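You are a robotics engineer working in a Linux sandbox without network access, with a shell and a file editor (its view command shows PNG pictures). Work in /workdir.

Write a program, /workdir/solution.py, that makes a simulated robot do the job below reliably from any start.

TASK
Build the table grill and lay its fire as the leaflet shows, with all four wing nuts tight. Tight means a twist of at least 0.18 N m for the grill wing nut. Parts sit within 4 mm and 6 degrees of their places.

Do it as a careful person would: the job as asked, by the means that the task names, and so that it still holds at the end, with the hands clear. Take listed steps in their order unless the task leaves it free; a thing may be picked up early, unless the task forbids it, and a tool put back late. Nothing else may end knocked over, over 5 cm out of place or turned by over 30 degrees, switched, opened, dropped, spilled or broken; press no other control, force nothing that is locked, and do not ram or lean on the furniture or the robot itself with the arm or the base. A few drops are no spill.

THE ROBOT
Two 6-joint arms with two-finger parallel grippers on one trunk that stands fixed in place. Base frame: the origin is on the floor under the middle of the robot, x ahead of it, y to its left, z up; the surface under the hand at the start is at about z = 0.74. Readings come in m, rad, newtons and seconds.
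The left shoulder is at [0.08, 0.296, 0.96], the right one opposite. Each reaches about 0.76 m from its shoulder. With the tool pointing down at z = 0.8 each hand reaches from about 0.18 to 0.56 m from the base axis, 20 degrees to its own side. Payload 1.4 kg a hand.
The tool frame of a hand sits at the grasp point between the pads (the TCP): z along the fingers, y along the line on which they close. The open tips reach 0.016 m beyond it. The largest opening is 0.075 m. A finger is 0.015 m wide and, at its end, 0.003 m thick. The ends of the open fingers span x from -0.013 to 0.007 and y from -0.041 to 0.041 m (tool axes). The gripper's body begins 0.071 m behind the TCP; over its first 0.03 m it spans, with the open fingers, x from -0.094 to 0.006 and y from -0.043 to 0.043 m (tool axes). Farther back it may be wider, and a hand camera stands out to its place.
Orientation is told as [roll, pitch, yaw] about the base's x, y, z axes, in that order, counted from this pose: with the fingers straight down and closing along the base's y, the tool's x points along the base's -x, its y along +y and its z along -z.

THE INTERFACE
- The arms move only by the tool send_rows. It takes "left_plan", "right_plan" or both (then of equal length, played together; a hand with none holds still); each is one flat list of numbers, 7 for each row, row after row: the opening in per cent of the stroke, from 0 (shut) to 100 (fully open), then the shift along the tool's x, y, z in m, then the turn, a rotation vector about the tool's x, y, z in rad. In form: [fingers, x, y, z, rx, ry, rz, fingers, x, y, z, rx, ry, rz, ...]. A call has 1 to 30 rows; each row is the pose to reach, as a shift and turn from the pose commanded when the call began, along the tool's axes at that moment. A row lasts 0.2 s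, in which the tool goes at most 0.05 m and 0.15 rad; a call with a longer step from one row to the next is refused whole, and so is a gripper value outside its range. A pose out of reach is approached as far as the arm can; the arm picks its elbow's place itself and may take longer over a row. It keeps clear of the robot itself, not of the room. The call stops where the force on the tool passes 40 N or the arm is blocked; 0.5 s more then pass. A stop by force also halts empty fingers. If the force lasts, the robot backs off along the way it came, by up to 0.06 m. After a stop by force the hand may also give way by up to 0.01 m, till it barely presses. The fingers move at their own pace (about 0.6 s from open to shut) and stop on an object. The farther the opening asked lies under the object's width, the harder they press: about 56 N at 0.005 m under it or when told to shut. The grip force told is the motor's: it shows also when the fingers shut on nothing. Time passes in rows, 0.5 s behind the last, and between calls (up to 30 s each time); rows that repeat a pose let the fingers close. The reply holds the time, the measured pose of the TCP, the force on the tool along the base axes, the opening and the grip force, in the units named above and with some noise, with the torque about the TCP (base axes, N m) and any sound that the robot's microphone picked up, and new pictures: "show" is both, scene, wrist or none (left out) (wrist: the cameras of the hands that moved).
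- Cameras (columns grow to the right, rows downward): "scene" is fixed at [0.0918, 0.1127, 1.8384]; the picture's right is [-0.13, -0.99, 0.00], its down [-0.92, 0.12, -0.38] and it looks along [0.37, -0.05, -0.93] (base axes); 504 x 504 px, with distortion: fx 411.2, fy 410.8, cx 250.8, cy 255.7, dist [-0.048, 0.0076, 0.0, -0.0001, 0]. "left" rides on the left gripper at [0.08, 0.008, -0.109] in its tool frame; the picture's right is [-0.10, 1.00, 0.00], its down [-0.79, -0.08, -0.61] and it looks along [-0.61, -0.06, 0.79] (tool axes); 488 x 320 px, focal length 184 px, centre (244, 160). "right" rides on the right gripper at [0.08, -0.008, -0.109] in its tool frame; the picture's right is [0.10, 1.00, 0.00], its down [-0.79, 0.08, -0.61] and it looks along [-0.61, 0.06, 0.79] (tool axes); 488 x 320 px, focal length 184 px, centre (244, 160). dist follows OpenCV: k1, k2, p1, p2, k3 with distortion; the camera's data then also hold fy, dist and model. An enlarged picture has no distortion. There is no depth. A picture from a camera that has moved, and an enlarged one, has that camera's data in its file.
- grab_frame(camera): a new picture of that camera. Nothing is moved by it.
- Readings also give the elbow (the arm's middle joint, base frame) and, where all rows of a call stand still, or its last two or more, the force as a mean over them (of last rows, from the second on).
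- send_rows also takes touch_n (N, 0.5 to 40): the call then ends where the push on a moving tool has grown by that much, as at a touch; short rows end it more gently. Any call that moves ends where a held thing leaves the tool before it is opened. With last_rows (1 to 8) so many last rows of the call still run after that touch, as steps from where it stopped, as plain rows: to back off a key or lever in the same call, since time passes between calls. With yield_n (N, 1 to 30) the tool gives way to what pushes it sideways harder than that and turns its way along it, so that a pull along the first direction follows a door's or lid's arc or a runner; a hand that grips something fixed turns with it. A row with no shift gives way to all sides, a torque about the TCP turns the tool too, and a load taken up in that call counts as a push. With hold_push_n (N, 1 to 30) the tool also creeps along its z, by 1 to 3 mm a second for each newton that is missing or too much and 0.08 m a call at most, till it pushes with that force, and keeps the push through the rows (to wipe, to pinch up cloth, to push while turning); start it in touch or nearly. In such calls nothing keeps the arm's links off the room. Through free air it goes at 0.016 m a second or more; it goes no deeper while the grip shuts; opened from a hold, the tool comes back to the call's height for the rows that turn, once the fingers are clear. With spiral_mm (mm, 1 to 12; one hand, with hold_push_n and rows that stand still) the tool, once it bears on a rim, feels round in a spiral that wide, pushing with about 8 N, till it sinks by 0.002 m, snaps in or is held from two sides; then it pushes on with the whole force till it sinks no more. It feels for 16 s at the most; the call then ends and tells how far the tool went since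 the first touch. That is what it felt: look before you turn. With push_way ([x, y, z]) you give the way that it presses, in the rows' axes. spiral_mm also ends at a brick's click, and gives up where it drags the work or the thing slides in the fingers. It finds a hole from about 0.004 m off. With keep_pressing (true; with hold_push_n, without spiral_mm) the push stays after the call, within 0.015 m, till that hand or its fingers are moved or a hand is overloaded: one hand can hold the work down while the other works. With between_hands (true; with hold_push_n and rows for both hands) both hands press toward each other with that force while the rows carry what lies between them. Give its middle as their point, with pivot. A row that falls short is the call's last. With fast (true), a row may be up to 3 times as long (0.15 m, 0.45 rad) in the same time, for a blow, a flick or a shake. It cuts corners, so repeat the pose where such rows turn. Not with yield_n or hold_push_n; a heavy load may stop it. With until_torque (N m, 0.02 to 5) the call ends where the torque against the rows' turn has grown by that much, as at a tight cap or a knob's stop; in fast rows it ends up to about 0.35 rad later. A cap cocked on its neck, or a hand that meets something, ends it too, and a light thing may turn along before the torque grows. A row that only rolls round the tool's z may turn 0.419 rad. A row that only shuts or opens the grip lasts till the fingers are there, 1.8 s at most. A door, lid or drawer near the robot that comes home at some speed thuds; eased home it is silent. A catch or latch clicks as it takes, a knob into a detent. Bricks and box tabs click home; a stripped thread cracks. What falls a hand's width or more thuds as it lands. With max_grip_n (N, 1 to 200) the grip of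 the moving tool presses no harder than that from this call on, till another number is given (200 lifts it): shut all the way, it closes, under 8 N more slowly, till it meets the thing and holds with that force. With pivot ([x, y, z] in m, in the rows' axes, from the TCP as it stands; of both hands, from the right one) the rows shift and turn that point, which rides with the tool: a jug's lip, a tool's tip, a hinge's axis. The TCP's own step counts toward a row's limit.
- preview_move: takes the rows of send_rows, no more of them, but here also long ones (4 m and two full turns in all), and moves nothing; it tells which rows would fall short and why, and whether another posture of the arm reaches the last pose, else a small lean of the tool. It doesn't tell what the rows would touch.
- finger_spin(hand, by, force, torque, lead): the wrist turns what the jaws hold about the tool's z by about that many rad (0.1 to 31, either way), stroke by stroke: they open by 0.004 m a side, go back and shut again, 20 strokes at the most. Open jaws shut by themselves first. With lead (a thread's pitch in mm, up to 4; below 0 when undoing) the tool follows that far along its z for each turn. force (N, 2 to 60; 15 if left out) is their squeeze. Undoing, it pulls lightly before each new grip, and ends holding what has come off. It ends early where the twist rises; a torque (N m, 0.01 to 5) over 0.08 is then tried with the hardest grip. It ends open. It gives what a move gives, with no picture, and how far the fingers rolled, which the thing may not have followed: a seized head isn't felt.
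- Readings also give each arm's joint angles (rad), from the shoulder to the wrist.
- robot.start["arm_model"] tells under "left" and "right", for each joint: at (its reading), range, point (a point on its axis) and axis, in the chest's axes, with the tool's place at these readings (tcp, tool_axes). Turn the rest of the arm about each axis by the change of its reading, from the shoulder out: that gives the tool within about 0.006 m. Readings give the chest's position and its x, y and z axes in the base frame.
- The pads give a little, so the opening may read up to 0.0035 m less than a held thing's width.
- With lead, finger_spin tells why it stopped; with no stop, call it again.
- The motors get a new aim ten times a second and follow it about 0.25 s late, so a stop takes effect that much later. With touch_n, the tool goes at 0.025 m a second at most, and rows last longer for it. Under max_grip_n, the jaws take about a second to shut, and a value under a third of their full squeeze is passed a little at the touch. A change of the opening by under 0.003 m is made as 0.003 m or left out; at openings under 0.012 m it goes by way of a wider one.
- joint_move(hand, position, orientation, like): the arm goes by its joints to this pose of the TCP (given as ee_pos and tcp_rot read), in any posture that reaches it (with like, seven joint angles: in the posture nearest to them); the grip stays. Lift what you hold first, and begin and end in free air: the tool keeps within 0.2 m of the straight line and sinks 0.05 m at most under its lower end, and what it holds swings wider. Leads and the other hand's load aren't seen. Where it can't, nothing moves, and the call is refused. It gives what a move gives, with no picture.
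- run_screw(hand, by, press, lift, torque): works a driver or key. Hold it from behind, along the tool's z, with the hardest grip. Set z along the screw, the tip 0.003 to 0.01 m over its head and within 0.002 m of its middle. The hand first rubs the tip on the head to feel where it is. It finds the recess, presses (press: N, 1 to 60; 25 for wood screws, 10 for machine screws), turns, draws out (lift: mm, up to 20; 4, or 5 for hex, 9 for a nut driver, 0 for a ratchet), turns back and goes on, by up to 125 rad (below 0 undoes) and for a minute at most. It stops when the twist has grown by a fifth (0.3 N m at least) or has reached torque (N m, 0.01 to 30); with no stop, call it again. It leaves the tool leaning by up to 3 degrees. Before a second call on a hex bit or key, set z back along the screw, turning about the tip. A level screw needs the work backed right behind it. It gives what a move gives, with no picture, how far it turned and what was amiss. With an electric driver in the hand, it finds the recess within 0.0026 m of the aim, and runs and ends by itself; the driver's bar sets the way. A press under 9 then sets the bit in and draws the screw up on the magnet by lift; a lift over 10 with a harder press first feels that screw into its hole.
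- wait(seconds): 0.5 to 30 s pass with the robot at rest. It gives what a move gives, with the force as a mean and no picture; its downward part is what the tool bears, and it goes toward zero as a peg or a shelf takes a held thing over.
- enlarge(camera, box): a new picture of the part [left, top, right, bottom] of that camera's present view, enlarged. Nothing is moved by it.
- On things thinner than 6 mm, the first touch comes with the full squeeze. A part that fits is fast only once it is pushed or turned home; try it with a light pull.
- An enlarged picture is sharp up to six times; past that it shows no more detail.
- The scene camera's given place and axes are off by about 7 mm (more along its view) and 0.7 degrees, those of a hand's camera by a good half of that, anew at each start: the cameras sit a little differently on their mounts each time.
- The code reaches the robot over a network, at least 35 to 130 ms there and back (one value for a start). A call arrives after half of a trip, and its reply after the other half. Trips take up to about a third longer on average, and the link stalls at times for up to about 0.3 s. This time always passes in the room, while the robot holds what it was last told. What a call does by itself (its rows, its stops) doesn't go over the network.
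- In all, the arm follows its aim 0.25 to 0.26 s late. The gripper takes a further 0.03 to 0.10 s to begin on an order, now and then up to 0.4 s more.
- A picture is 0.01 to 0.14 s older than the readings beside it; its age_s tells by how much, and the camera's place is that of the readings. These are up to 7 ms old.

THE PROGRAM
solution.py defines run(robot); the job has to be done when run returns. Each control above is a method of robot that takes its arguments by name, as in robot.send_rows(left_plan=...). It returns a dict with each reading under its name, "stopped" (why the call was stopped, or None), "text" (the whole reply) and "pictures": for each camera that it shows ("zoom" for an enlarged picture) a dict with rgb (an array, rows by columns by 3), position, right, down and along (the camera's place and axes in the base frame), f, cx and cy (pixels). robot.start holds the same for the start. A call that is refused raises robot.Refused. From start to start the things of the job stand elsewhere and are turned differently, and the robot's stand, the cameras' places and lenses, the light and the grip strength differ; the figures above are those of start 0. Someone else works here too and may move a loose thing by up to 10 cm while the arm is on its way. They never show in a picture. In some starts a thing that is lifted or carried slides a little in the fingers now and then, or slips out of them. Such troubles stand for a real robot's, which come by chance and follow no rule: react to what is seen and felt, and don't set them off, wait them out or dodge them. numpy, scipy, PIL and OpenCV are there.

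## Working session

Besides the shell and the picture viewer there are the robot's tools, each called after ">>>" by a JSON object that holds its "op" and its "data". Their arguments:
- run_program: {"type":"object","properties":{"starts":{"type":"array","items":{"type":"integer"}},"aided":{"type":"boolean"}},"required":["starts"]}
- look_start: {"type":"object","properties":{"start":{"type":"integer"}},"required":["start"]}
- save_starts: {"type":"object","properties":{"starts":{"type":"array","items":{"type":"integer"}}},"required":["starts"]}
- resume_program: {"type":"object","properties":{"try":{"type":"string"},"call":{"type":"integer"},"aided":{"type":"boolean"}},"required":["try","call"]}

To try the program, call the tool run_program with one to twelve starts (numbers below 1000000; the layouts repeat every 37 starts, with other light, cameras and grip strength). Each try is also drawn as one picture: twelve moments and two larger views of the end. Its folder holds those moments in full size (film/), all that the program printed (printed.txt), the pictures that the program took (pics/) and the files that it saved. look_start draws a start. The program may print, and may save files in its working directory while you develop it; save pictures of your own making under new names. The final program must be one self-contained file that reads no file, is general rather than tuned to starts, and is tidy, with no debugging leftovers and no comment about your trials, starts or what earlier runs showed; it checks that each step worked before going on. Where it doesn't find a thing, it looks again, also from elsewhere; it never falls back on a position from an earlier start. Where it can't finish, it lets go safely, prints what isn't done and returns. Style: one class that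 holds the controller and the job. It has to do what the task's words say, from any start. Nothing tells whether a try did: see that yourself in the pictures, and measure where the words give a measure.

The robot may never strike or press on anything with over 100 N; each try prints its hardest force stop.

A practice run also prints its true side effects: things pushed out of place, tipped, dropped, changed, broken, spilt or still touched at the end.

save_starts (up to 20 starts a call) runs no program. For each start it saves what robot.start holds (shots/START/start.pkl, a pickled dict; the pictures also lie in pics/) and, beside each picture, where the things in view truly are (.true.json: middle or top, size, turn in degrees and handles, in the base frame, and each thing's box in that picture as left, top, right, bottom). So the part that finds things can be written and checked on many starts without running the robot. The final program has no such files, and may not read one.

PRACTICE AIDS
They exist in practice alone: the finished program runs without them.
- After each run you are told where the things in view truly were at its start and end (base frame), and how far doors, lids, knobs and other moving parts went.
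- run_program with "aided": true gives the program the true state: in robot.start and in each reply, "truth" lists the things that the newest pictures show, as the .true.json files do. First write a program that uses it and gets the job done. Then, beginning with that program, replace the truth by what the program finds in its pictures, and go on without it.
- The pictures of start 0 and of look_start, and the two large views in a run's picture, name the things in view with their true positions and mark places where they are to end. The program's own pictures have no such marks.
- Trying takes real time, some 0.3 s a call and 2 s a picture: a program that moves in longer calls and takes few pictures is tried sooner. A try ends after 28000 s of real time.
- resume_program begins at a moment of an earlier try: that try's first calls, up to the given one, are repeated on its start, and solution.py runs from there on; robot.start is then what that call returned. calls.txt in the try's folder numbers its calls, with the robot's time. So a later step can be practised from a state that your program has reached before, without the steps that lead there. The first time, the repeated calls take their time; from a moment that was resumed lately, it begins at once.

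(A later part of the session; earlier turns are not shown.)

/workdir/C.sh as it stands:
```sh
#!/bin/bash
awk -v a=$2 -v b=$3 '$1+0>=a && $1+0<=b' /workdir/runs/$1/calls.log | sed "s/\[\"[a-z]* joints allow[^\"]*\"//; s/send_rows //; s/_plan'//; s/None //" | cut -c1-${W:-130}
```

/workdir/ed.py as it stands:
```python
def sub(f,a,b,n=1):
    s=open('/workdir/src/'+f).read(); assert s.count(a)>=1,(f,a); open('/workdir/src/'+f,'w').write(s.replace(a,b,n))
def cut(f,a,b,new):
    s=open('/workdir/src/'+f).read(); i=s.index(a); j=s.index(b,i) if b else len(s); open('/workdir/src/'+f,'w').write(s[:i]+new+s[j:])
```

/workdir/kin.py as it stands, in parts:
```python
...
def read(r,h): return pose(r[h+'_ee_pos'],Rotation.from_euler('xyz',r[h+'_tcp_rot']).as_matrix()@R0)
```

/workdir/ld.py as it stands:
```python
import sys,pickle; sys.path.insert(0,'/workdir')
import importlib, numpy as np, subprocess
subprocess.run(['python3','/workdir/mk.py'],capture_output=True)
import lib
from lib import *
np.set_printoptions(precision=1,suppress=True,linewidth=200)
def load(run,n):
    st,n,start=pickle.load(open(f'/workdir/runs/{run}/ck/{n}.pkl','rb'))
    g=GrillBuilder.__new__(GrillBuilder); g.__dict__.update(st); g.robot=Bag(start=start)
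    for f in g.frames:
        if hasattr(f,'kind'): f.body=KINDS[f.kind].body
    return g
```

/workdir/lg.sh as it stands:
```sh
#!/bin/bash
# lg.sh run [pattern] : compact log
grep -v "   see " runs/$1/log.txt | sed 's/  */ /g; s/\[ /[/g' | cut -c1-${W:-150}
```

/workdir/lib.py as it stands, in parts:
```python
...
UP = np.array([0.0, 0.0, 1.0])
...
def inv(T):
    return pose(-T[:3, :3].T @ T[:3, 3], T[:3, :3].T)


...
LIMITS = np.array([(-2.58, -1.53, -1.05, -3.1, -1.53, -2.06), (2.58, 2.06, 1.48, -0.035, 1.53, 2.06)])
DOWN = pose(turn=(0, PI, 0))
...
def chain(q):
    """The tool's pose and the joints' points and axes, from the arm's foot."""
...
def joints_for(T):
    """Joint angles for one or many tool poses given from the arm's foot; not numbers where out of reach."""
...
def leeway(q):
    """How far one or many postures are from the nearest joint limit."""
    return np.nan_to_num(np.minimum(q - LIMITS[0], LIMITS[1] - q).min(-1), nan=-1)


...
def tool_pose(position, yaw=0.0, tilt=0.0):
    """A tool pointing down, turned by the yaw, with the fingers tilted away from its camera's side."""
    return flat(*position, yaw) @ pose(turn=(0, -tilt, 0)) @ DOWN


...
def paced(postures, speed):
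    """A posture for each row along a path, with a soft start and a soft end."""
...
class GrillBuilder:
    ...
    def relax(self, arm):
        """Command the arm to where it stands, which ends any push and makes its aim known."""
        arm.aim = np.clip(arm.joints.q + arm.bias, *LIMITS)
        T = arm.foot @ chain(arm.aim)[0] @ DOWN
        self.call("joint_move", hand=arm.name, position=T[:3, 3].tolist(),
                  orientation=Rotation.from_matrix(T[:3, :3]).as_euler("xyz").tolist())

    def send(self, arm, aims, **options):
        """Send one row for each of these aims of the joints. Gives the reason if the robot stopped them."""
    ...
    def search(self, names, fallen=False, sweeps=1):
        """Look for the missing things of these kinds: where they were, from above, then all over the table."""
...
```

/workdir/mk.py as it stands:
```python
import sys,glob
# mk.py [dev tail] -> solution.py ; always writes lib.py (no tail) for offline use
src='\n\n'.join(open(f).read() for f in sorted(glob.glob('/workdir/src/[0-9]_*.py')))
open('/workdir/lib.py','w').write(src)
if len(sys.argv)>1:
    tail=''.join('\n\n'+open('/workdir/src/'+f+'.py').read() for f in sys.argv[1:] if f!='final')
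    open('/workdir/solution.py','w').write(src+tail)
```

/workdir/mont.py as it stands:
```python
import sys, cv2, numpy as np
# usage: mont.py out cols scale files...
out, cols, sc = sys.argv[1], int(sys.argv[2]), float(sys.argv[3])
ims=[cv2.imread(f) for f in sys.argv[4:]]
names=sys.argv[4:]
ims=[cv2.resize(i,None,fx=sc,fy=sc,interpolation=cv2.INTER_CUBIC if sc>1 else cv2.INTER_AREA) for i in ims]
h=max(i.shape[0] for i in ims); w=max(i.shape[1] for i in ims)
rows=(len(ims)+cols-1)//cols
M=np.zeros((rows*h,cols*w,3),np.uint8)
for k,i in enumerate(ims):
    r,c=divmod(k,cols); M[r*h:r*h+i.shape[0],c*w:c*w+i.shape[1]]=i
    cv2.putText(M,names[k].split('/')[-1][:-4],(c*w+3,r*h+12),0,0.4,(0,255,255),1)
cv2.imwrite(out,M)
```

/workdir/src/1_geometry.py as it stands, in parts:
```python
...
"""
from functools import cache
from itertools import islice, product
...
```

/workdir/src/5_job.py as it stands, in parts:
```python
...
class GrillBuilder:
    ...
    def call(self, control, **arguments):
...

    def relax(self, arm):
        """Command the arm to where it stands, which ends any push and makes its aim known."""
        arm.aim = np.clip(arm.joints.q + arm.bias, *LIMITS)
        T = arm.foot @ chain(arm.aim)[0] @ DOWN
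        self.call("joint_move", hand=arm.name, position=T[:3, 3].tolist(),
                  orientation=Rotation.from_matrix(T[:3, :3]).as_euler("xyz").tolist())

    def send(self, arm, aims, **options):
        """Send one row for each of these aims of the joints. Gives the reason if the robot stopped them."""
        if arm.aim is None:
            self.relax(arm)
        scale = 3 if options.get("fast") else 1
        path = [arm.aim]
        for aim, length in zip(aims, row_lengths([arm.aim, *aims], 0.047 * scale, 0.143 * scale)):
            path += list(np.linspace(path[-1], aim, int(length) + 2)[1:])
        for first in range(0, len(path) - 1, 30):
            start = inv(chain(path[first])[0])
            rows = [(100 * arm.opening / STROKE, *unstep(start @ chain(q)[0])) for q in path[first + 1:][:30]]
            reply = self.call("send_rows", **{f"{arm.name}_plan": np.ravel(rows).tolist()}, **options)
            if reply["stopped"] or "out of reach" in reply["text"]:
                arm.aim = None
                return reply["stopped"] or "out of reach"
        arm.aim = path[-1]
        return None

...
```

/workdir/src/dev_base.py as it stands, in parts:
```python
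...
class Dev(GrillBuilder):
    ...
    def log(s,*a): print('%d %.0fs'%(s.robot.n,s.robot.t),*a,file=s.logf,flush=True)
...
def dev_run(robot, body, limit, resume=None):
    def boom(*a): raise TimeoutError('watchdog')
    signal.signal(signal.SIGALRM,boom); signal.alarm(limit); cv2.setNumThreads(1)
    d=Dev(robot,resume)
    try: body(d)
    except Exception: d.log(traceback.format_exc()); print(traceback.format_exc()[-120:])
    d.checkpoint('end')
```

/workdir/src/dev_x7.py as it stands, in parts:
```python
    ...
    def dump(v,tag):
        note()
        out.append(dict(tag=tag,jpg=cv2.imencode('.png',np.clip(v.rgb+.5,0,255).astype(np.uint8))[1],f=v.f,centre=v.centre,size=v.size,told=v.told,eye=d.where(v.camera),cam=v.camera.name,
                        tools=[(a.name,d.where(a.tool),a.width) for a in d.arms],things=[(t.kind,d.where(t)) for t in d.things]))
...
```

```bash
cd /workdir; python3 mont.py v/b.jpg 2 0.7 runs/039_start7/o/2226.jpg runs/039_start7/o/2234.jpg; grep -h -A12 "PLAN shield" runs/03[0-6]*/log.txt | grep -E "PLAN|held|RESULT" | sed 's/  */ /g' | cut -c1-150; grep -l "PLAN shield" runs/*/log.txt
```

```text
845 0s PLAN shield 13 left cost 1.3 seat [ -0. -52.] pad [ 0. 0. 62.] tilt -15 yaws 90 87 23 23
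861 690s held [1. 0. 0.4 1.1 0.6 1. ] w2.5
845 0s PLAN shield 13 left cost 1.3 seat [ -0. -52.] pad [ 0. 0. 62.] tilt -15 yaws 90 87 23 23
859 689s held [ 0.2 0.1 -0.2 1. -14.5 0.7] w2.5
845 0s PLAN shield 13 left cost 1.3 seat [ -0. -52.] pad [ 0. 0. 62.] tilt -15 yaws 90 87 23 23
859 689s held [-0.4 0. 0.6 3. -2.1 2.1] w2.5
845 0s PLAN shield 13 left cost 1.3 seat [ -0. -52.] pad [ 0. 0. 62.] tilt -15 yaws 90 87 23 23
859 689s held [ 0.3 0. -0.6 0.5 -5.2 1.3] w2.5
102 138s PLAN shield 22 left cost 2.2 seat table pad [ 0. 0. 62.] tilt -0 yaws 90 -90 23 23 lean 0.09 from [540.1 39.3]
121 161s held [ -0. 0.1 -0.3 7.7 -74. 4.1] w2.4
97 128s PLAN shield 16 right cost 0.1 seat table pad [ 0. 0. 62.] tilt 8 yaws 91 -90 23 23 lean 0.00 from [477.2 -57.8]
112 145s held [-0. 0. 0.8 0.6 17.2 -1.1] w2.4
81 136s PLAN shield 22 right cost 5.9 seat table pad [48. 0. 62.] tilt -22 yaws -90 90 23 23 lean -0.27 from [625.5 -12.4]
99 156s held [ -0.9 -0.8 1.9 151.5 -59.7 -54.3] w4.6
runs/028_start1/log.txt
runs/029_start1/log.txt
runs/030_start1/log.txt
runs/031_start1/log.txt
runs/032_start1/log.txt
runs/034_start1/log.txt
runs/036_start18/log.txt
runs/036_start5/log.txt
runs/036_start6/log.txt
runs/039_start7/log.txt
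```

View /workdir/v/b.jpg

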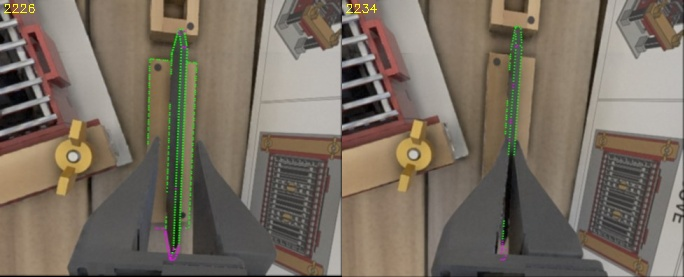

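```bash
cd /workdir; cat > t32.py <<'E'
from ld import *
import re,glob,os
F={}
def forces(run):
    F={}
    for l in open(f'runs/{run}/calls.log'):
        m=re.search(r'\[([-\d., ]+)\] \[([-\d., ]+)\]',l); F[int(l.split()[0])]=('left' in l.split('}')[0],np.array(eval(m[1]+','+m[2])))
    return F
F=forces('040_start0'); X=[];Y=[]
def add(q,d,f):
    T,p,a=chain(q); J=np.c_[np.cross(a,T[:3,3]-p),a]; X.append(d); Y.append(-J@f)
for l in open('runs/040_start0/log.txt'):
    m=re.search(r'aim \[(.*?)\] aim-q \[(.*?)\]',l)
    if m:
        aim=np.radians([float(x) for x in m[1].split()]); d=np.array([float(x) for x in m[2].split()])/1000
        if aim[2]>-0.8: add(aim-d,d,F[int(l.split()[0])][1])
X=np.array(X);Y=np.array(Y)
for j in range(6):
    k=np.polyfit(X[:,j],Y[:,j],1); print(j,k.round(2).tolist(),'r %.2f'%np.corrcoef(X[:,j],Y[:,j])[0,1],'ratio %.1f'%(Y[:,j].std()/X[:,j].std()))
E
python3 t32.py
```

```text
0 [19.05, 0.0] r 0.15 ratio 124.4
1 [-39.11, -0.59] r -0.37 ratio 104.4
2 [72.68, -0.36] r 0.43 ratio 170.7
3 [-47.31, -0.57] r -0.26 ratio 184.7
4 [-5.24, -0.01] r -0.20 ratio 26.1
5 [5.05, -0.01] r 0.34 ratio 14.8
```

```bash
cd /workdir; cat > src/dev_x9.py <<'E'
def body(d):
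    arm=d.arms[0]; data=[]; arm.opening=0
    def go(T,s=.5):
        if arm.aim is None: d.relax(arm)
        q=joints_for(inv(arm.foot)@T)
        if leeway(q)<0: d.log('skip'); return
        d.send(arm,list(paced([arm.aim,q],s))+[q]*3)
        if arm.aim is not None: data.append((arm.joints.q,arm.aim-arm.joints.q,np.r_[d.reply['left_contact_force'],d.reply['left_ft_torque']]))
    p=np.array([0.28,0.46,0.756])
    go(tool_pose(p+UP*0.12,0.6),1)
    for yaw,tilt in ((0.6,0),(0.6,.5),(0.6,-.3),(2.1,.45),(2.1,-.45)):
        go(tool_pose(p+UP*0.05,yaw,tilt),1)
        for dz,dx,dy in((-.02,0,0),(-.035,0,0),(-.035,.012,0),(-.035,-.012,0),(-.035,0,.012),(-.035,0,-.012),(.05,0,0)):
            go(tool_pose(p+(dx,dy,dz),yaw,tilt),.3)
    pickle.dump(data,open('data.pkl','wb'))
def run(robot): dev_run(robot,body,400)
E
python3 mk.py dev_base dev_show dev_x9
```

```text
(no output)
```

>>> {"op": "run_program", "data": {"starts": [0]}}

```text
start 0: the program ran to its end; ended at 25 s after 15 calls; force stops 0; side effects: none; picture: runs/041_start0/film.png
truly, at the start (base frame, m): grill foot plate middle [0.464, 0.054, 0.752], turned 90.0 degrees; ash pan middle [0.373, 0.306, 0.748], turned -151.0 degrees; grill leg middle [0.585, 0.231, 0.789], turned -90.0 degrees; grill leg middle [0.585, 0.187, 0.789], turned -90.0 degrees; grill leg middle [0.585, 0.143, 0.789], turned -90.0 degrees; grill leg middle [0.585, 0.099, 0.789], turned -90.0 degrees; fire bowl middle [0.59, 0.388, 0.762], turned 98.0 degrees; grill handle middle [0.304, -0.079, 0.747], turned 16.0 degrees; grill handle middle [0.262, 0.161, 0.747], turned 0.0 degrees; charcoal grate middle [0.587, -0.216, 0.747], turned -79.0 degrees; charcoal log middle [0.278, -0.306, 0.754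], turned -96.0 degrees; charcoal log middle [0.357, -0.362, 0.754], turned 96.0 degrees; charcoal log middle [0.436, -0.35, 0.754], turned 157.0 degrees; wood-wool firelighter middle [0.292, -0.183, 0.755], turned 140.0 degrees; wood-wool firelighter middle [0.3, -0.243, 0.755], turned -170.0 degrees; cooking rack middle [0.423, -0.176, 0.759], turned -103.0 degrees
truly, at the end (base frame, m): grill foot plate middle [0.464, 0.054, 0.752], turned 90.0 degrees; ash pan middle [0.373, 0.306, 0.748], turned -151.0 degrees; grill leg middle [0.585, 0.231, 0.789], turned -90.0 degrees; grill leg middle [0.585, 0.187, 0.789], turned -90.0 degrees; grill leg middle [0.585, 0.143, 0.789], turned -90.0 degrees; grill leg middle [0.585, 0.099, 0.789], turned -90.0 degrees; fire bowl middle [0.59, 0.388, 0.762], turned 98.0 degrees; grill handle middle [0.304, -0.079, 0.747], turned 16.0 degrees; grill handle middle [0.262, 0.161, 0.747], turned 0.0 degrees; charcoal grate middle [0.587, -0.216, 0.747], turned -79.0 degrees; charcoal log middle [0.278, -0.306, 0.754], turned -96.0 degrees; charcoal log middle [0.357, -0.362, 0.754], turned 96.0 degrees; charcoal log middle [0.436, -0.35, 0.754], turned 157.0 degrees; wood-wool firelighter middle [0.292, -0.183, 0.755], turned 140.0 degrees; wood-wool firelighter middle [0.3, -0.243, 0.755], turned -170.0 degrees; cooking rack middle [0.423, -0.176, 0.759], turned -103.0 degrees
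ols/robot_link.py", line 54, in _answer
Refused: it found no way there; nothing moved
```

```bash
cd /workdir; cat > t32.py <<'E'
from ld import *
X=[];Y=[];Fs=[]
for q,d,f in pickle.load(open('runs/041_start0/data.pkl','rb')):
    T,p,a=chain(q); J=np.c_[np.cross(a,T[:3,3]-p),a]; X.append(d); Y.append(-J@f); Fs.append(f[2])
X=np.array(X);Y=np.array(Y); print(np.round(Fs))
for j in range(6):
    k=np.polyfit(X[:,j],Y[:,j],1); print(j,k.round(2).tolist(),'r %.2f'%np.corrcoef(X[:,j],Y[:,j])[0,1],'ratio %.1f'%(Y[:,j].std()/X[:,j].std()),'sd %.0f'%(X[:,j].std()*1000))
E
python3 t32.py
```

```text
Traceback (most recent call last):
  File "/workdir/t32.py", line 3, in <module>
    for q,d,f in pickle.load(open('runs/041_start0/data.pkl','rb')):
                             ~~~~^^^^^^^^^^^^^^^^^^^^^^^^^^^^^^^^^
FileNotFoundError: [Errno 2] No such file or directory: 'runs/041_start0/data.pkl'
```

```bash
cd /workdir; W=330 ./C.sh 041_start0 1 20; grep -v "^ " runs/041_start0/log.txt | cut -c1-200
```

```text
1 0.8 joint_move {'hand': 'left'} [0.2, -0.3, -0.2] [0.0, 0.01, 0.02] 0.0751 0.0 []
2 3.7 {'left: 12} [-0.2, -1.1, 2.0] [0.02, 0.09, 0.02] 0.0 43.1 ]
3 5.7 {'left: 7} [0.6, -0.7, 2.3] [0.01, 0.09, 0.05] 0.0 43.2 ]
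4 8.4 {'left: 11} [-1.4, 0.1, 14.6] [-0.04, -0.01, 0.0] 0.0 43.0 ]
5 10.2 {'left: 6} [-3.4, -1.5, 25.8] [0.02, -0.09, 0.04] 0.0 42.8 ]
6 11.9 {'left: 6} [-3.8, 1.1, 23.3] [-0.2, -0.09, 0.0] 0.0 43.0 ]
7 13.9 {'left: 7} [2.4, 1.5, 25.6] [-0.18, 0.02, 0.05] 0.0 43.3 ]
8 15.6 {'left: 6} [-1.3, -2.5, 23.4] [-0.09, -0.04, 0.05] 0.0 43.5 ]
9 17.6 {'left: 7} [0.1, 5.6, 25.4] [-0.2, 0.02, 0.03] 0.0 43.4 ]
10 20.6 {'left: 12} [1.5, -0.8, -2.5] [0.15, 0.0, 0.05] 0.0 42.9 ]
11 22.9 {'left: 9} [2.2, 1.5, -0.2] [-0.01, 0.07, 0.02] 0.0 43.2 ]
12 23.7 {'left: 11} [2.1, 1.7, -0.6] [-0.03, 0.07, -0.01] 0.0 42.9 ["left hand out of reach, approached as far as the arm can: row 1 (row 1: the arm would meet the robot's body; short by 0.006 m and 0.0 rad)", "left joints allow a turn about the tool's z of: [0.0, -2.269]"]
13 24.4 joint_move {'hand': 'left'} [-1.3, -0.2, 0.5] [0.02, -0.01, -0.02] 0.0 43.2 []
14 25.2 {'left: 12} [0.5, 0.0, 0.1] [0.03, 0.0, 0.01] 0.0 43.3 ["left hand out of reach, approached as far as the arm can: row 1 (row 1: the arm would meet the robot's body; short by 0.005 m and 0.0 rad)", "left joints allow a turn about the tool's z of: [0.0, -2.094]"]
12 24s    STOP out of reach
14 25s    STOP out of reach
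14 25s Traceback (most recent call last):
Refused: it found no way there; nothing moved

14 25s == CHECKPOINT end real 14 cpu 1
```

```bash
cd /workdir; sed -i 's/\[0.28,0.46,0.756\]/[0.335,0.55,0.756]/' src/dev_x9.py; cp -r src /tmp/src_bak_2130; python3 - <<'E'
from ed import *
cut('5_job.py','    def relax(self, arm):','    def send(self','''    def anchor(self, arm):
        """Give the arm its aim outright, since rows count from a command that may have drifted from it.

        After a stop, the aim is where the arm stands.
        """
        if arm.aim is None:
            arm.aim = np.clip(arm.joints.q + arm.bias, *LIMITS)
        T = arm.foot @ chain(arm.aim)[0] @ DOWN
        with suppress(self.robot.Refused):
            self.call("joint_move", hand=arm.name, position=T[:3, 3].tolist(),
                      orientation=Rotation.from_matrix(T[:3, :3]).as_euler("xyz").tolist())

''')
import re
for f in ('5_job.py','dev_x9.py'):
    s=open('src/'+f).read().replace('.relax(','.anchor('); open('src/'+f,'w').write(s)
sub('1_geometry.py','from functools','from contextlib import suppress\nfrom functools')
E
python3 mk.py dev_base dev_show dev_x9
```

```text
(no output)
```

>>> {"op": "run_program", "data": {"starts": [0]}}

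```text
start 0: the program ran to its end; ended at 94 s after 44 calls; force stops 2, the hardest at 40 N; side effects: none; picture: runs/042_start0/film.png
truly, at the start (base frame, m): grill foot plate middle [0.464, 0.054, 0.752], turned 90.0 degrees; ash pan middle [0.373, 0.306, 0.748], turned -151.0 degrees; grill leg middle [0.585, 0.231, 0.789], turned -90.0 degrees; grill leg middle [0.585, 0.187, 0.789], turned -90.0 degrees; grill leg middle [0.585, 0.143, 0.789], turned -90.0 degrees; grill leg middle [0.585, 0.099, 0.789], turned -90.0 degrees; fire bowl middle [0.59, 0.388, 0.762], turned 98.0 degrees; grill handle middle [0.304, -0.079, 0.747], turned 16.0 degrees; grill handle middle [0.262, 0.161, 0.747], turned 0.0 degrees; charcoal grate middle [0.587, -0.216, 0.747], turned -79.0 degrees; charcoal log middle [0.278, -0.306, 0.754], turned -96.0 degrees; charcoal log middle [0.357, -0.362, 0.754], turned 96.0 degrees; charcoal log middle [0.436, -0.35, 0.754], turned 157.0 degrees; wood-wool firelighter middle [0.292, -0.183, 0.755], turned 140.0 degrees; wood-wool firelighter middle [0.3, -0.243, 0.755], turned -170.0 degrees; cooking rack middle [0.423, -0.176, 0.759], turned -103.0 degrees
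truly, at the end (base frame, m): grill foot plate middle [0.464, 0.054, 0.752], turned 90.0 degrees; ash pan middle [0.373, 0.306, 0.748], turned -151.0 degrees; grill leg middle [0.585, 0.231, 0.789], turned -90.0 degrees; grill leg middle [0.585, 0.187, 0.789], turned -90.0 degrees; grill leg middle [0.585, 0.143, 0.789], turned -90.0 degrees; grill leg middle [0.585, 0.099, 0.789], turned -90.0 degrees; fire bowl middle [0.59, 0.388, 0.762], turned 98.0 degrees; grill handle middle [0.304, -0.079, 0.747], turned 16.0 degrees; grill handle middle [0.262, 0.161, 0.747], turned 0.0 degrees; charcoal grate middle [0.587, -0.216, 0.747], turned -79.0 degrees; charcoal log middle [0.278, -0.306, 0.754], turned -96.0 degrees; charcoal log middle [0.357, -0.362, 0.754], turned 96.0 degrees; charcoal log middle [0.436, -0.35, 0.754], turned 157.0 degrees; wood-wool firelighter middle [0.292, -0.183, 0.755], turned 140.0 degrees; wood-wool firelighter middle [0.3, -0.243, 0.755], turned -170.0 degrees; cooking rack middle [0.423, -0.176, 0.759], turned -103.0 degrees
```

```bash
cd /workdir; sed -i 's/041/042/' t32.py; python3 t32.py
```

```text
[ 0.  2. 10. 16. 15. 16. 14. 16. -3. -1. 23. 34. 34. 35. -3. -0.  7. 11.  9. 12. 10. 11. -2. -1. 13. 23. 21. 24. 24. 23. -2.  1.  6. 12. 11.  8.  9. 10. -2.]
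0 [69.31, -0.06] r 0.92 ratio 75.3 sd 11
1 [71.56, 0.15] r 0.92 ratio 77.5 sd 40
2 [92.59, -0.33] r 0.92 ratio 100.1 sd 17
3 [8.71, -0.2] r 0.42 ratio 20.8 sd 46
4 [8.48, -0.03] r 0.69 ratio 12.4 sd 23
5 [10.53, 0.03] r 0.73 ratio 14.4 sd 11
```

```bash
cd /workdir; grep -l "left the tool" runs/*/calls.log; grep -h "slipped" runs/*/log.txt | cut -c1-150; W=110 ./C.sh 039_start0 62 75; cat t27.py; for s in 0 2 7 8; do grep -E "see (pan|leg|bowl|handle|nut|grate|log|lighter|rack)" runs/039_start$s/log.txt | awk '{m=substr($NF,2)+0; if (m>3.2) print}' | sed 's/  */ /g' | cut -c1-100 | head -8; done
```

```text
runs/013_start1/calls.log
runs/039_start0/calls.log
73 99s TROUBLE pan RuntimeError('the pan slipped out of the fingers') ['shift_on', 'mount', 'take', 'take', 'move', 'drive', 'send', 'send', 'call']
62 91.8 {'left: 13} [7.2, 0.5, -0.8] [-0.1, 0.12, -0.02] 0.0216 0.1 ]
65 93.2 {'left: 3} [-3.1, 0.1, 1.7] [-0.05, 0.03, 0.06] 0.0216 0.1 ]
68 94.5 {'left: 3} [-3.0, 1.1, 2.1] [-0.06, 0.06, -0.07] 0.0216 0.0 ]
71 95.8 {'left: 1} [-5.5, 0.8, 2.6] [0.08, -0.06, 0.03] 0.0216 0.0 ]
72 96.8 {'left: 1, 'max_grip_n': 200} [-2.8, 0.5, 1.4] [0.05, 0.03, -0.03] 0.0022 56.6 ]
73 98.8 {'left: 5} stopped in row 5 (left hand): the held thing left the tool; the commanded pose is now the m
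74 99.6 joint_move {'hand': 'left'} [2.2, -0.4, -0.4] [0.01, 0.05, 0.03] 0.0 43.0 []
75 100.5 {'left: 1} [-1.7, -0.3, -0.5] [0.04, -0.04, 0.0] 0.0101 0.2 ]
# offline planner on layouts
from lib import *
import pickle,sys,time,os
np.set_printoptions(precision=0,suppress=True,linewidth=200)
def state(s):
    class R: start=pickle.load(open(f'shots/{s}/start.pkl','rb')); Refused=KeyError
    g=GrillBuilder(R); L=pickle.load(open(f'lay/{s}.pkl','rb'))
    ls=[T for k,T in L if k=='leg stand'][0]
    L=[(k,T) for k,T in L if k!='shield stand' and (k!='nut' or T[0,3]<.66)]+[('shield stand',flat(ls[0,3],ls[1,3]-.172,TABLE,PI/2))]
    for k,T in L:
        t=g.add_thing(k,None,T,np.zeros(6)); g.sites.append(T[:2,3])
        if KINDS[k].load:
            for sp in KINDS[k].load[2]: g.add_thing(KINDS[k].load[0],t,pose(np.array(sp)*MM),np.zeros(6))
    g.plate=g.all('plate')[0]
    return g
if __name__=='__main__':
  only=os.environ.get('ONLY')
  for s in map(int,sys.argv[1:]):
    g=state(s); S=f'{s}:'; t0=time.time()
    for n in ORDER:
        S+=' '+n[:3]
        for k in range(len(KINDS[n].seats)):
            if not g.loose(n): S+=' ?'; continue
            p=None
            for _ in range(7 if not only or n in only else 0):
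                p=g.plan_step(n); r=g.plan_relay(n,p)
                hard=[] if r and r.cost<8 or p and p.cost<8 else g.loose(n)
                d=[x for x in (g.plan_drag(q) for q in hard if q.parent is None) if x]
                if r and not d: S+=' R%.0f'%r.cost+'^'*int(r.spot[2,3]>.75); r.part.parent=None; r.part.place=r.spot; continue
                if not d: break
                d=d[0]; S+=' D%s%s'%(d.shift[:2]*1000,'%.0f'%np.degrees(np.arccos(-(d.part.place@d.take)[2,2]))); d.part.place=pose(d.shift)@d.part.place
            if not p:
                part=g.loose(n)[0]; seat=g.seats(n)[0][0]
                if not only or n in only: S+=' NONE'+str(g.where(part)[:2,3]*1000)
            else:
                part,seat=p.part,p.seat; S+=' %.0f'%p.cost; l=abs(rotvec(inv(p.hold)@p.take)[0])
                if l>.01: S+='L%.0f'%(l/LEAN)
            if n=='bowl' and (g.where(g.plate)@seat)[0,1]<0: S+='(near)'
            part.parent=g.plate; part.place=seat.copy(); part.seat=seat
    print(S,'%.0fs'%(time.time()-t0),flush=True)
500 398s see bowl 12 0.78 683 [ 0.3 0. -1.1 5.2 1.3 2.4] m4.1
1218 1158s see nut 31 0.66 174 [ 0.2 2.9 2.6 12.3 -14.2 8.3] m3.3
545 467s see bowl 12 0.80 773 [-0. -0.1 -0. -1.4 5.2 -1.4] m3.4
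1277 1360s see grate 14 0.42 692 [ -2.9 -14.3 -0.5 -4.9 4.2 -21.1] m3.5
```

```bash
cd /workdir; W=175 ./lg.sh 039_start8 | grep -v -E "scan|sitting" | sed -n 1,75p
```

```text
13 9s ADOPT leaflet [714.7 114.8 737.5] up 1.0
13 9s ADOPT bowl [543.8 348.2 741.5] up 1.0
13 9s ADOPT rack [410.3 -251.6 741.3] up 1.0
13 9s ADOPT grate [650.3 -251.2 740.6] up 1.0
13 9s ADOPT pan [376.3 522.4 739.7] up 1.0
13 9s ADOPT shield stand [627.5 -55. 740.1] up 1.0
13 9s ADOPT leg stand [630.5 116.1 740.2] up 1.0
13 9s ADOPT handle [318.7 -104.2 740.1] up 1.0
13 9s ADOPT handle [457.1 -115.6 740.1] up 1.0
13 9s ADOPT log [569.9 -394.7 740. ] up 1.0
13 9s ADOPT log [402.2 -410.5 740.1] up 1.0
13 9s ADOPT log [325.1 -414. 740.1] up 1.0
13 9s ADOPT nut [337.1 323.7 740. ] up 1.0
13 9s ADOPT nut [370.8 262.9 740. ] up 1.0
13 9s ADOPT nut [303.4 247.4 740. ] up 1.0
13 9s ADOPT nut [315.4 173.7 740. ] up 1.0
13 9s ADOPT lighter [311.4 -308.4 740. ] up 1.0
13 9s ADOPT lighter [487.7 -367.7 740. ] up 1.0
64 102s == CHECKPOINT prepared {} real 167 cpu 22
64 102s PLAN pan 15 left cost 0.0 seat [0. 0.] pad [0. -39.2 12. ] tilt -0 yaws 69 82 22 22 lean 0.00 from [375.3 520.9]
82 122s held [-1.1 -0.5 -0.9 7.9 -9.4 3.8] w2.2
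103 134s lower [0. 0. -4.8] -> [0.9 -0. 1.1 -2.7 -10.7 0.3] F-0 E[-0.2 -0. -0.9 0. ]t1
122 144s lower [-0.6 0. -4.8] -> [3.3 -1.2 6.9 -3.7 -15.1 1.2] F3 E[0.1 -0.2 -0.1 -0.9]t1
137 150s lower [-2.6 0.8 -2.1] -> [-0.7 1.1 2.1 -6. -10.1 -2.3] F1 E[0.2 0.2 0.1 -0.1]t2
157 160s lower [-2.1 -0.1 -4.8] -> [-3.8 1.1 3.3 -3.5 4. 4.3] F0 E[0.3 0.1 -0.7 -0.8]t4
177 172s lower [0.4 -0.4 -4.8] -> [0. 0.8 3.2 -0.8 7.4 1.5] F5 E[0.1 -0.2 0.2 0.1]t3
197 182s lower [-0.1 -1. -4.8] -> [1.6 -0.4 2.7 -3.6 -6.6 0.3] F2 E[0.5 0.6 -0.3 0. ]t2
213 189s lower [-0.7 -1. -4.8] -> [0.4 -0.7 2.9 1.3 -5.3 5.1] F3 E[0.3 0.2 -0.1 -0.7]t2
223 194s lower [-1. -0.1 -4.8] -> [-2.2 0.2 2.9 -1. -0. 0.6] F5 E[-0.2 0.2 -1.1 -1. ]t4
233 198s lower [0.1 -0.7 -4.8] -> [-1.8 -0.1 3.1 -0. 1.2 0.2] F5 E[0.2 -0.1 -0.9 -1. ]t4
248 205s lower [1.6 -0.4 -4.8] -> [2.2 -0.5 7.8 -4.8 -5.4 1.5] F5 E[0.1 0.6 -0.2 -0.9]t2
248 205s set_in failed RuntimeError('the pan does not go in')
264 212s lower [0. 0. -4.8] -> [0.6 0.2 3.1 -1.2 -3.4 2.3] F7 E[-0.4 0.2 0.1 -0.9]t2
274 217s lower [-0.4 -0.1 -4.8] -> [1.7 -1. 2.8 -3.4 -6.7 -1.4] F4 E[-0.4 0. -0.2 -0.1]t2
289 223s lower [-1.5 0.5 -4.8] -> [0.3 -0.4 2.8 -4.7 -10. -0.5] F2 E[0.2 0.6 -0.2 -0. ]t2
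309 234s lower [-1.6 0.5 -4.8] -> [1.2 -0.3 2.7 -3.5 -14.3 -0.6] F5 E[0.1 -0.2 0.7 -0. ]t2
329 245s lower [-2.2 1. -4.8] -> [0.4 -0.2 2.9 -4.9 -10.1 1.3] F2 E[0.3 -0.2 -0.1 0.1]t2
347 253s lower [-2.9 1. -4.8] -> [-0.9 0.8 3.8 -0.9 -8.9 4.9] F2 E[0.1 -0.2 -0.2 -0.7]t3
366 263s lower [-2. 0.3 -4.8] -> [-1.1 0.7 4. -2.8 -2.3 1.4] F2 E[-0.2 -0.3 -0. -0.9]t3
385 273s lower [-1.4 0.4 -4.8] -> [-1.9 1.1 3.5 -4.1 2.7 2.8] F2 E[0.1 0.2 -0.5 -0.8]t3
405 284s lower [-0.5 -0.7 -4.8] -> [1.5 -0.3 3.1 -5.4 -7.4 0.5] F2 E[0.5 -0.3 0.1 0. ]t2
420 290s lower [-0.9 -0.4 -4.8] -> [3. -1.5 7.6 -8.5 -11.4 1.2] F4 E[-0.1 0.5 0.6 -0.9]t2
420 290s set_in failed RuntimeError('the pan does not go in')
420 290s TROUBLE pan RuntimeError('the pan does not go in') ['shift_on', 'mount', 'set_in', 'set_in', 'enter']
421 291s RELAY to [380. 380.] -30
428 303s == CHECKPOINT recovered real 628 cpu 35
428 303s PLAN pan 15 left cost 0.0 seat [0. 0.] pad [0. -39.2 12. ] tilt 0 yaws -30 -98 22 22 lean 0.00 from [381. 378.9]
443 312s held [-0.3 -0.6 0.3 -9.9 -0.2 4.1] w2.2
463 322s lower [0. 0. -4.8] -> [0.2 0.4 0.2 -1.3 -0.5 2.8] F4 E[0.2 0.4 -0.8 -0.8]t0
470 326s RESULT [-0.6 0.3 -0.1 -1.3 -0. 3.7] E[0.4 0.5 -1.1 -0.8]t0
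470 326s == CHECKPOINT piece pan real 674 cpu 37
470 326s == CHECKPOINT DONE pan real 674 cpu 37
470 326s PLAN leg 19 left cost 3.8 seat [-100. -55.] pad [0. 0. 44.] tilt 30 yaws 0 -8 36 36 lean 0.00 from [631.6 182. ]
482 342s held [-2.7 0. -0.2 4.2 -7. -2. ] w15.1
507 356s lower [0. 0. 9.] -> [1.9 -0.3 9.5 1.1 -8.4 3.3] F1 E[1.9 -0.7 -1.5 0.2]t0
512 358s lower [-0. -0. -2.] -> [1.8 -0.5 -0.4 -0.6 -6.9 -0.3] F2 E[1.9 0.2 -1.3 -0. ]t0
519 363s RESULT [0.2 1.3 -0.3 3.2 -0.4 -2.2] E[1.5 -0.7 -1.2 -0.1]t0
519 363s == CHECKPOINT piece leg real 751 cpu 42
519 363s PLAN leg 20 left cost 4.1 seat table pad [0. 0. 44.] tilt 30 yaws 0 -0 36 36 lean 0.00 from [631.7 138.2]
535 379s held [-1. 0.1 -1.9 -6.4 -6.5 -5.1] w15.1
535 379s RELAY to [340. 0.] -90
541 388s == CHECKPOINT piece leg real 795 cpu 45
541 388s PLAN leg 20 left cost 0.7 seat [100. -55.] pad [0. 0. 44.] tilt 15 yaws -90 -8 36 36 lean 0.00 from [340.2 1.8]
554 402s held [0.2 0. -0.2 -3. 2.8 3.3] w15.1
579 416s lower [0. 0. 9.] -> [1.5 -0.4 10.7 -1.6 -5.8 1.5] F-0 E[0.7 0.7 -1.3 0.1]t0
584 418s lower [-0. -0. -2.] -> [1.5 -0.2 -0.6 1.1 -6.1 -0.5] F-0 E[0.7 0.8 -1.6 -0. ]t0
591 423s RESULT [1. 0.1 -0.2 2. -4.6 -2.2] E[0.3 0.9 -1.3 -0.1]t0
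591 423s == CHECKPOINT piece leg real 870 cpu 46
591 423s PLAN leg 21 left cost 5.9 seat table pad [0. 0. 44.] tilt 38 yaws 0 -90 36 36 lean 0.00 from [631.8 95.3]
609 435s held [0.7 0. -0.3 -11.5 13.7 1.7] w15.1
609 435s RELAY to [340. 0.] 180
615 445s == CHECKPOINT piece leg real 913 cpu 49
615 445s PLAN leg 21 left cost 0.0 seat [100. 55.] pad [0. 0. 44.] tilt 0 yaws -90 83 36 36 lean 0.00 from [340.7 -0.8]
624 453s held [-0.1 0. -1.4 1. -8. 4. ] w15.1
647 468s lower [0. 0. 9.] -> [-0.3 0.5 8.5 5.6 -0.6 -2.2] F2 E[-0.9 0.5 -0.5 -0.1]t1
```

```bash
cd /workdir; W=150 ./lg.sh 039_start2 | grep -v -E "scan|sitting|CHECKPOINT|stroke" | awk '$1>100 && $1<1000' | cut -c1-150 | awk 'NR<32 || (NR>54 && NR<75)'; W=150 ./lg.sh 039_start8 | grep -E "TROUBLE|stroke" | head -5
```

```text
118 156s lower [0. 0. -4.8] -> [1.3 -0.9 -0. 0. 1. -0.4] F4 E[-0.7 0.1 -1. -0. ]t0
125 160s RESULT [0.9 1.3 0. -3.3 1.3 -0.4] E[-0.7 0.1 -1. -0. ]t0
125 160s PLAN leg 19 left cost 1.8 seat [100. 55.] pad [0. 0. 44.] tilt 15 yaws 0 1 36 36 lean 0.00 from [585.5 283.3]
138 174s held [-2.1 0. -1. -7.6 88.9 -1.4] w15.2
163 186s lower [0. 0. 9.] -> [1.4 -2.5 17.6 -4.8 -13. -3.2] F1 E[0.7 -0.1 -1.3 -0.2]t1
183 194s lower [-0.8 1.5 9. ] -> [0.1 0.7 17.8 -3.3 -10.4 -7.2] F3 E[0.6 -0. -1.1 -0.4]t0
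203 203s lower [-1. 1.2 9. ] -> [0.2 0.5 17.5 -0.3 -8.2 -4.8] F4 E[0.7 -0.3 -1.4 -0.3]t0
223 211s lower [-1.1 0.6 9. ] -> [-4.5 2.2 17.7 3.1 6.2 -7. ] F4 E[0.8 0.2 -1.2 -0.4]t1
242 219s lower [1.8 -0.5 9. ] -> [2.1 1.7 17.8 4.7 -4.5 3.5] F6 E[0.9 0.6 -1.2 -0.8]t0
262 227s lower [0.1 -1.6 9. ] -> [-0.4 -0.6 17.5 -3.3 1.7 3. ] F5 E[0.7 0.6 -1.4 -0.8]t0
282 236s lower [0.7 -1.4 9. ] -> [1.2 -0.4 10.5 2.5 -0.6 -1. ] F0 E[1.1 0.6 -1.5 -0.1]t0
287 238s lower [-0. -0. -2.] -> [0.9 -0.4 0.1 0. -2.2 -2.4] F-1 E[0.8 0.7 -0.9 -0.1]t0
294 241s RESULT [0.4 0.7 0. 0.1 0.8 -1.1] E[0.6 0.7 -1. -0.1]t0
294 241s PLAN leg 20 left cost 0.7 seat [100. -55.] pad [0. 0. 44.] tilt 15 yaws 0 -89 36 36 lean 0.00 from [586.1 238.9]
310 253s held [-0.2 0. 0.3 9.5 -39.1 -0.3] w15.2
332 263s lower [0. 0. 9.] -> [-0.3 0.5 18.5 3.6 -1.8 -1.5] F9 E[-0.4 0.3 -0.5 -0.1]t1
342 267s lower [0.2 -0.3 9.5] -> [2. -1.4 18.7 -2.1 -7. 0.6] F7 E[-0.3 -0.5 -0.3 0. ]t1
362 275s lower [-1.1 0.6 9.7] -> [0.1 -0.8 12. -4. -5.1 -1.6] F1 E[-0.1 0.3 -0.1 -0.1]t1
367 277s lower [-0. -0. -2.] -> [-0. -0.7 0.9 -2.4 -4.4 -1.8] F3 E[-0.2 0.3 -0.1 -0.1]t1
374 280s RESULT [-0.1 0.5 0.3 -0.1 -2.1 -0. ] E[-0.8 -0.6 -0.8 -0. ]t0
374 280s PLAN leg 21 left cost 1.0 seat [-100. -55.] pad [0. 0. 44.] tilt 15 yaws 0 -89 36 36 lean 0.00 from [585.9 195. ]
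391 294s held [-0.9 0. 1.2 11.8 -32.9 -0.1] w15.2
402 302s lower [0. 0. 9.] -> [0.1 -0.9 8.7 -0.5 8.1 7.1] F3 E[-0.6 -0. -1.4 0.4]t1
404 303s lower [-0. -0. -2.] -> [-0.1 -0.7 -0.1 -2.1 9.7 0.2] F4 E[-0.7 0.3 -1.1 0. ]t1
408 307s RESULT [0.2 0.3 -0.1 2. 2.4 0.5] E[-0.3 -0.3 -1.2 0. ]t0
408 307s PLAN leg 22 left cost 1.5 seat [-100. 55.] pad [0. 0. 44.] tilt -15 yaws 90 -89 36 36 lean 0.00 from [586.1 151.1]
419 320s TROUBLE leg RuntimeError('the left arm cannot reach its aim') ['shift_on', 'mount', 'take', 'take', 'move']
420 321s RELAY to [360. 0.] -150
426 331s PLAN leg 22 left cost 0.0 seat [-100. 55.] pad [0. 0. 44.] tilt 0 yaws -60 -89 36 36 lean 0.00 from [362.1 -1.8]
428 335s FORGET leg 22 [362.1 -1.8 740. ]
428 335s TROUBLE leg RuntimeError('the leg is not where it was') ['shift_on', 'mount', 'take', 'take', 'approach']
583 618s DRAG leg 36 left [309.3 10.8] by [20. 0. 0.] z [0. -0. -100.] x [-57.4 81.9 -0. ]
598 648s dragged [array([0.2, 0. ])] 14
598 648s DRAG leg 36 left [309.5 10.8] by [20. 0. 0.] z [0. -0. -100.] x [-57.4 81.9 -0. ]
613 678s dragged [array([0.2, 0.2])] 2
613 678s DRAG leg 36 left [309.7 11. ] by [20. 0. 0.] z [0. -0. -100.] x [-57.5 81.8 -0. ]
630 710s dragged [array([0.2, -0.2])] 9
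630 710s DRAG leg 36 left [309.8 10.9] by [20. 0. 0.] z [0. -0. -100.] x [-57.5 81.8 -0. ]
644 738s dragged [array([0.1, -0.1])] -5
644 738s DRAG leg 36 left [309.9 10.7] by [20. 0. 0.] z [0. -0. -100.] x [-57.5 81.8 -0. ]
662 770s dragged [array([0.1, -0.1])] 6
662 770s DRAG leg 36 left [309.9 10.7] by [20. 0. 0.] z [0. -0. -100.] x [-57.5 81.8 -0. ]
677 800s dragged [array([0.1, -0.1])] 1
677 800s DRAG leg 36 left [310.1 10.6] by [20. 0. 0.] z [0. -0. -100.] x [-57.5 81.8 -0. ]
694 831s dragged [array([0.4, 0.7])] 0
694 831s DRAG leg 36 left [310.5 11.2] by [20. 0. 0.] z [0. -0. -100.] x [-57.7 81.7 -0. ]
709 861s dragged [array([0.2, -0.1])] -4
709 861s PLAN leg 36 left cost 12.3 seat table pad [0. 0. 44.] tilt -30 yaws -113 -30 24 36 lean 0.00 from [310.7 11.1]
723 883s held [-0. 0. 1.4 5.3 23. -3.2] w15.2
723 883s RELAY to [340. 0.] 150
729 894s PLAN leg 36 left cost 0.0 seat [-100. 55.] pad [0. 0. 44.] tilt 0 yaws -30 91 36 36 lean 0.00 from [343.5 -2.3]
420 290s TROUBLE pan RuntimeError('the pan does not go in') ['shift_on', 'mount', 'set_in', 'set_in', 'enter']
989 765s TROUBLE nut RuntimeError('the right arm cannot reach its aim') ['tighten', 'travel']
991 768s TROUBLE nut RuntimeError('the right arm cannot reach its aim') ['tighten', 'travel']
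993 771s TROUBLE nut RuntimeError('the right arm cannot reach its aim') ['tighten', 'travel']
995 774s TROUBLE nut RuntimeError('the right arm cannot reach its aim') ['tighten', 'travel']
```

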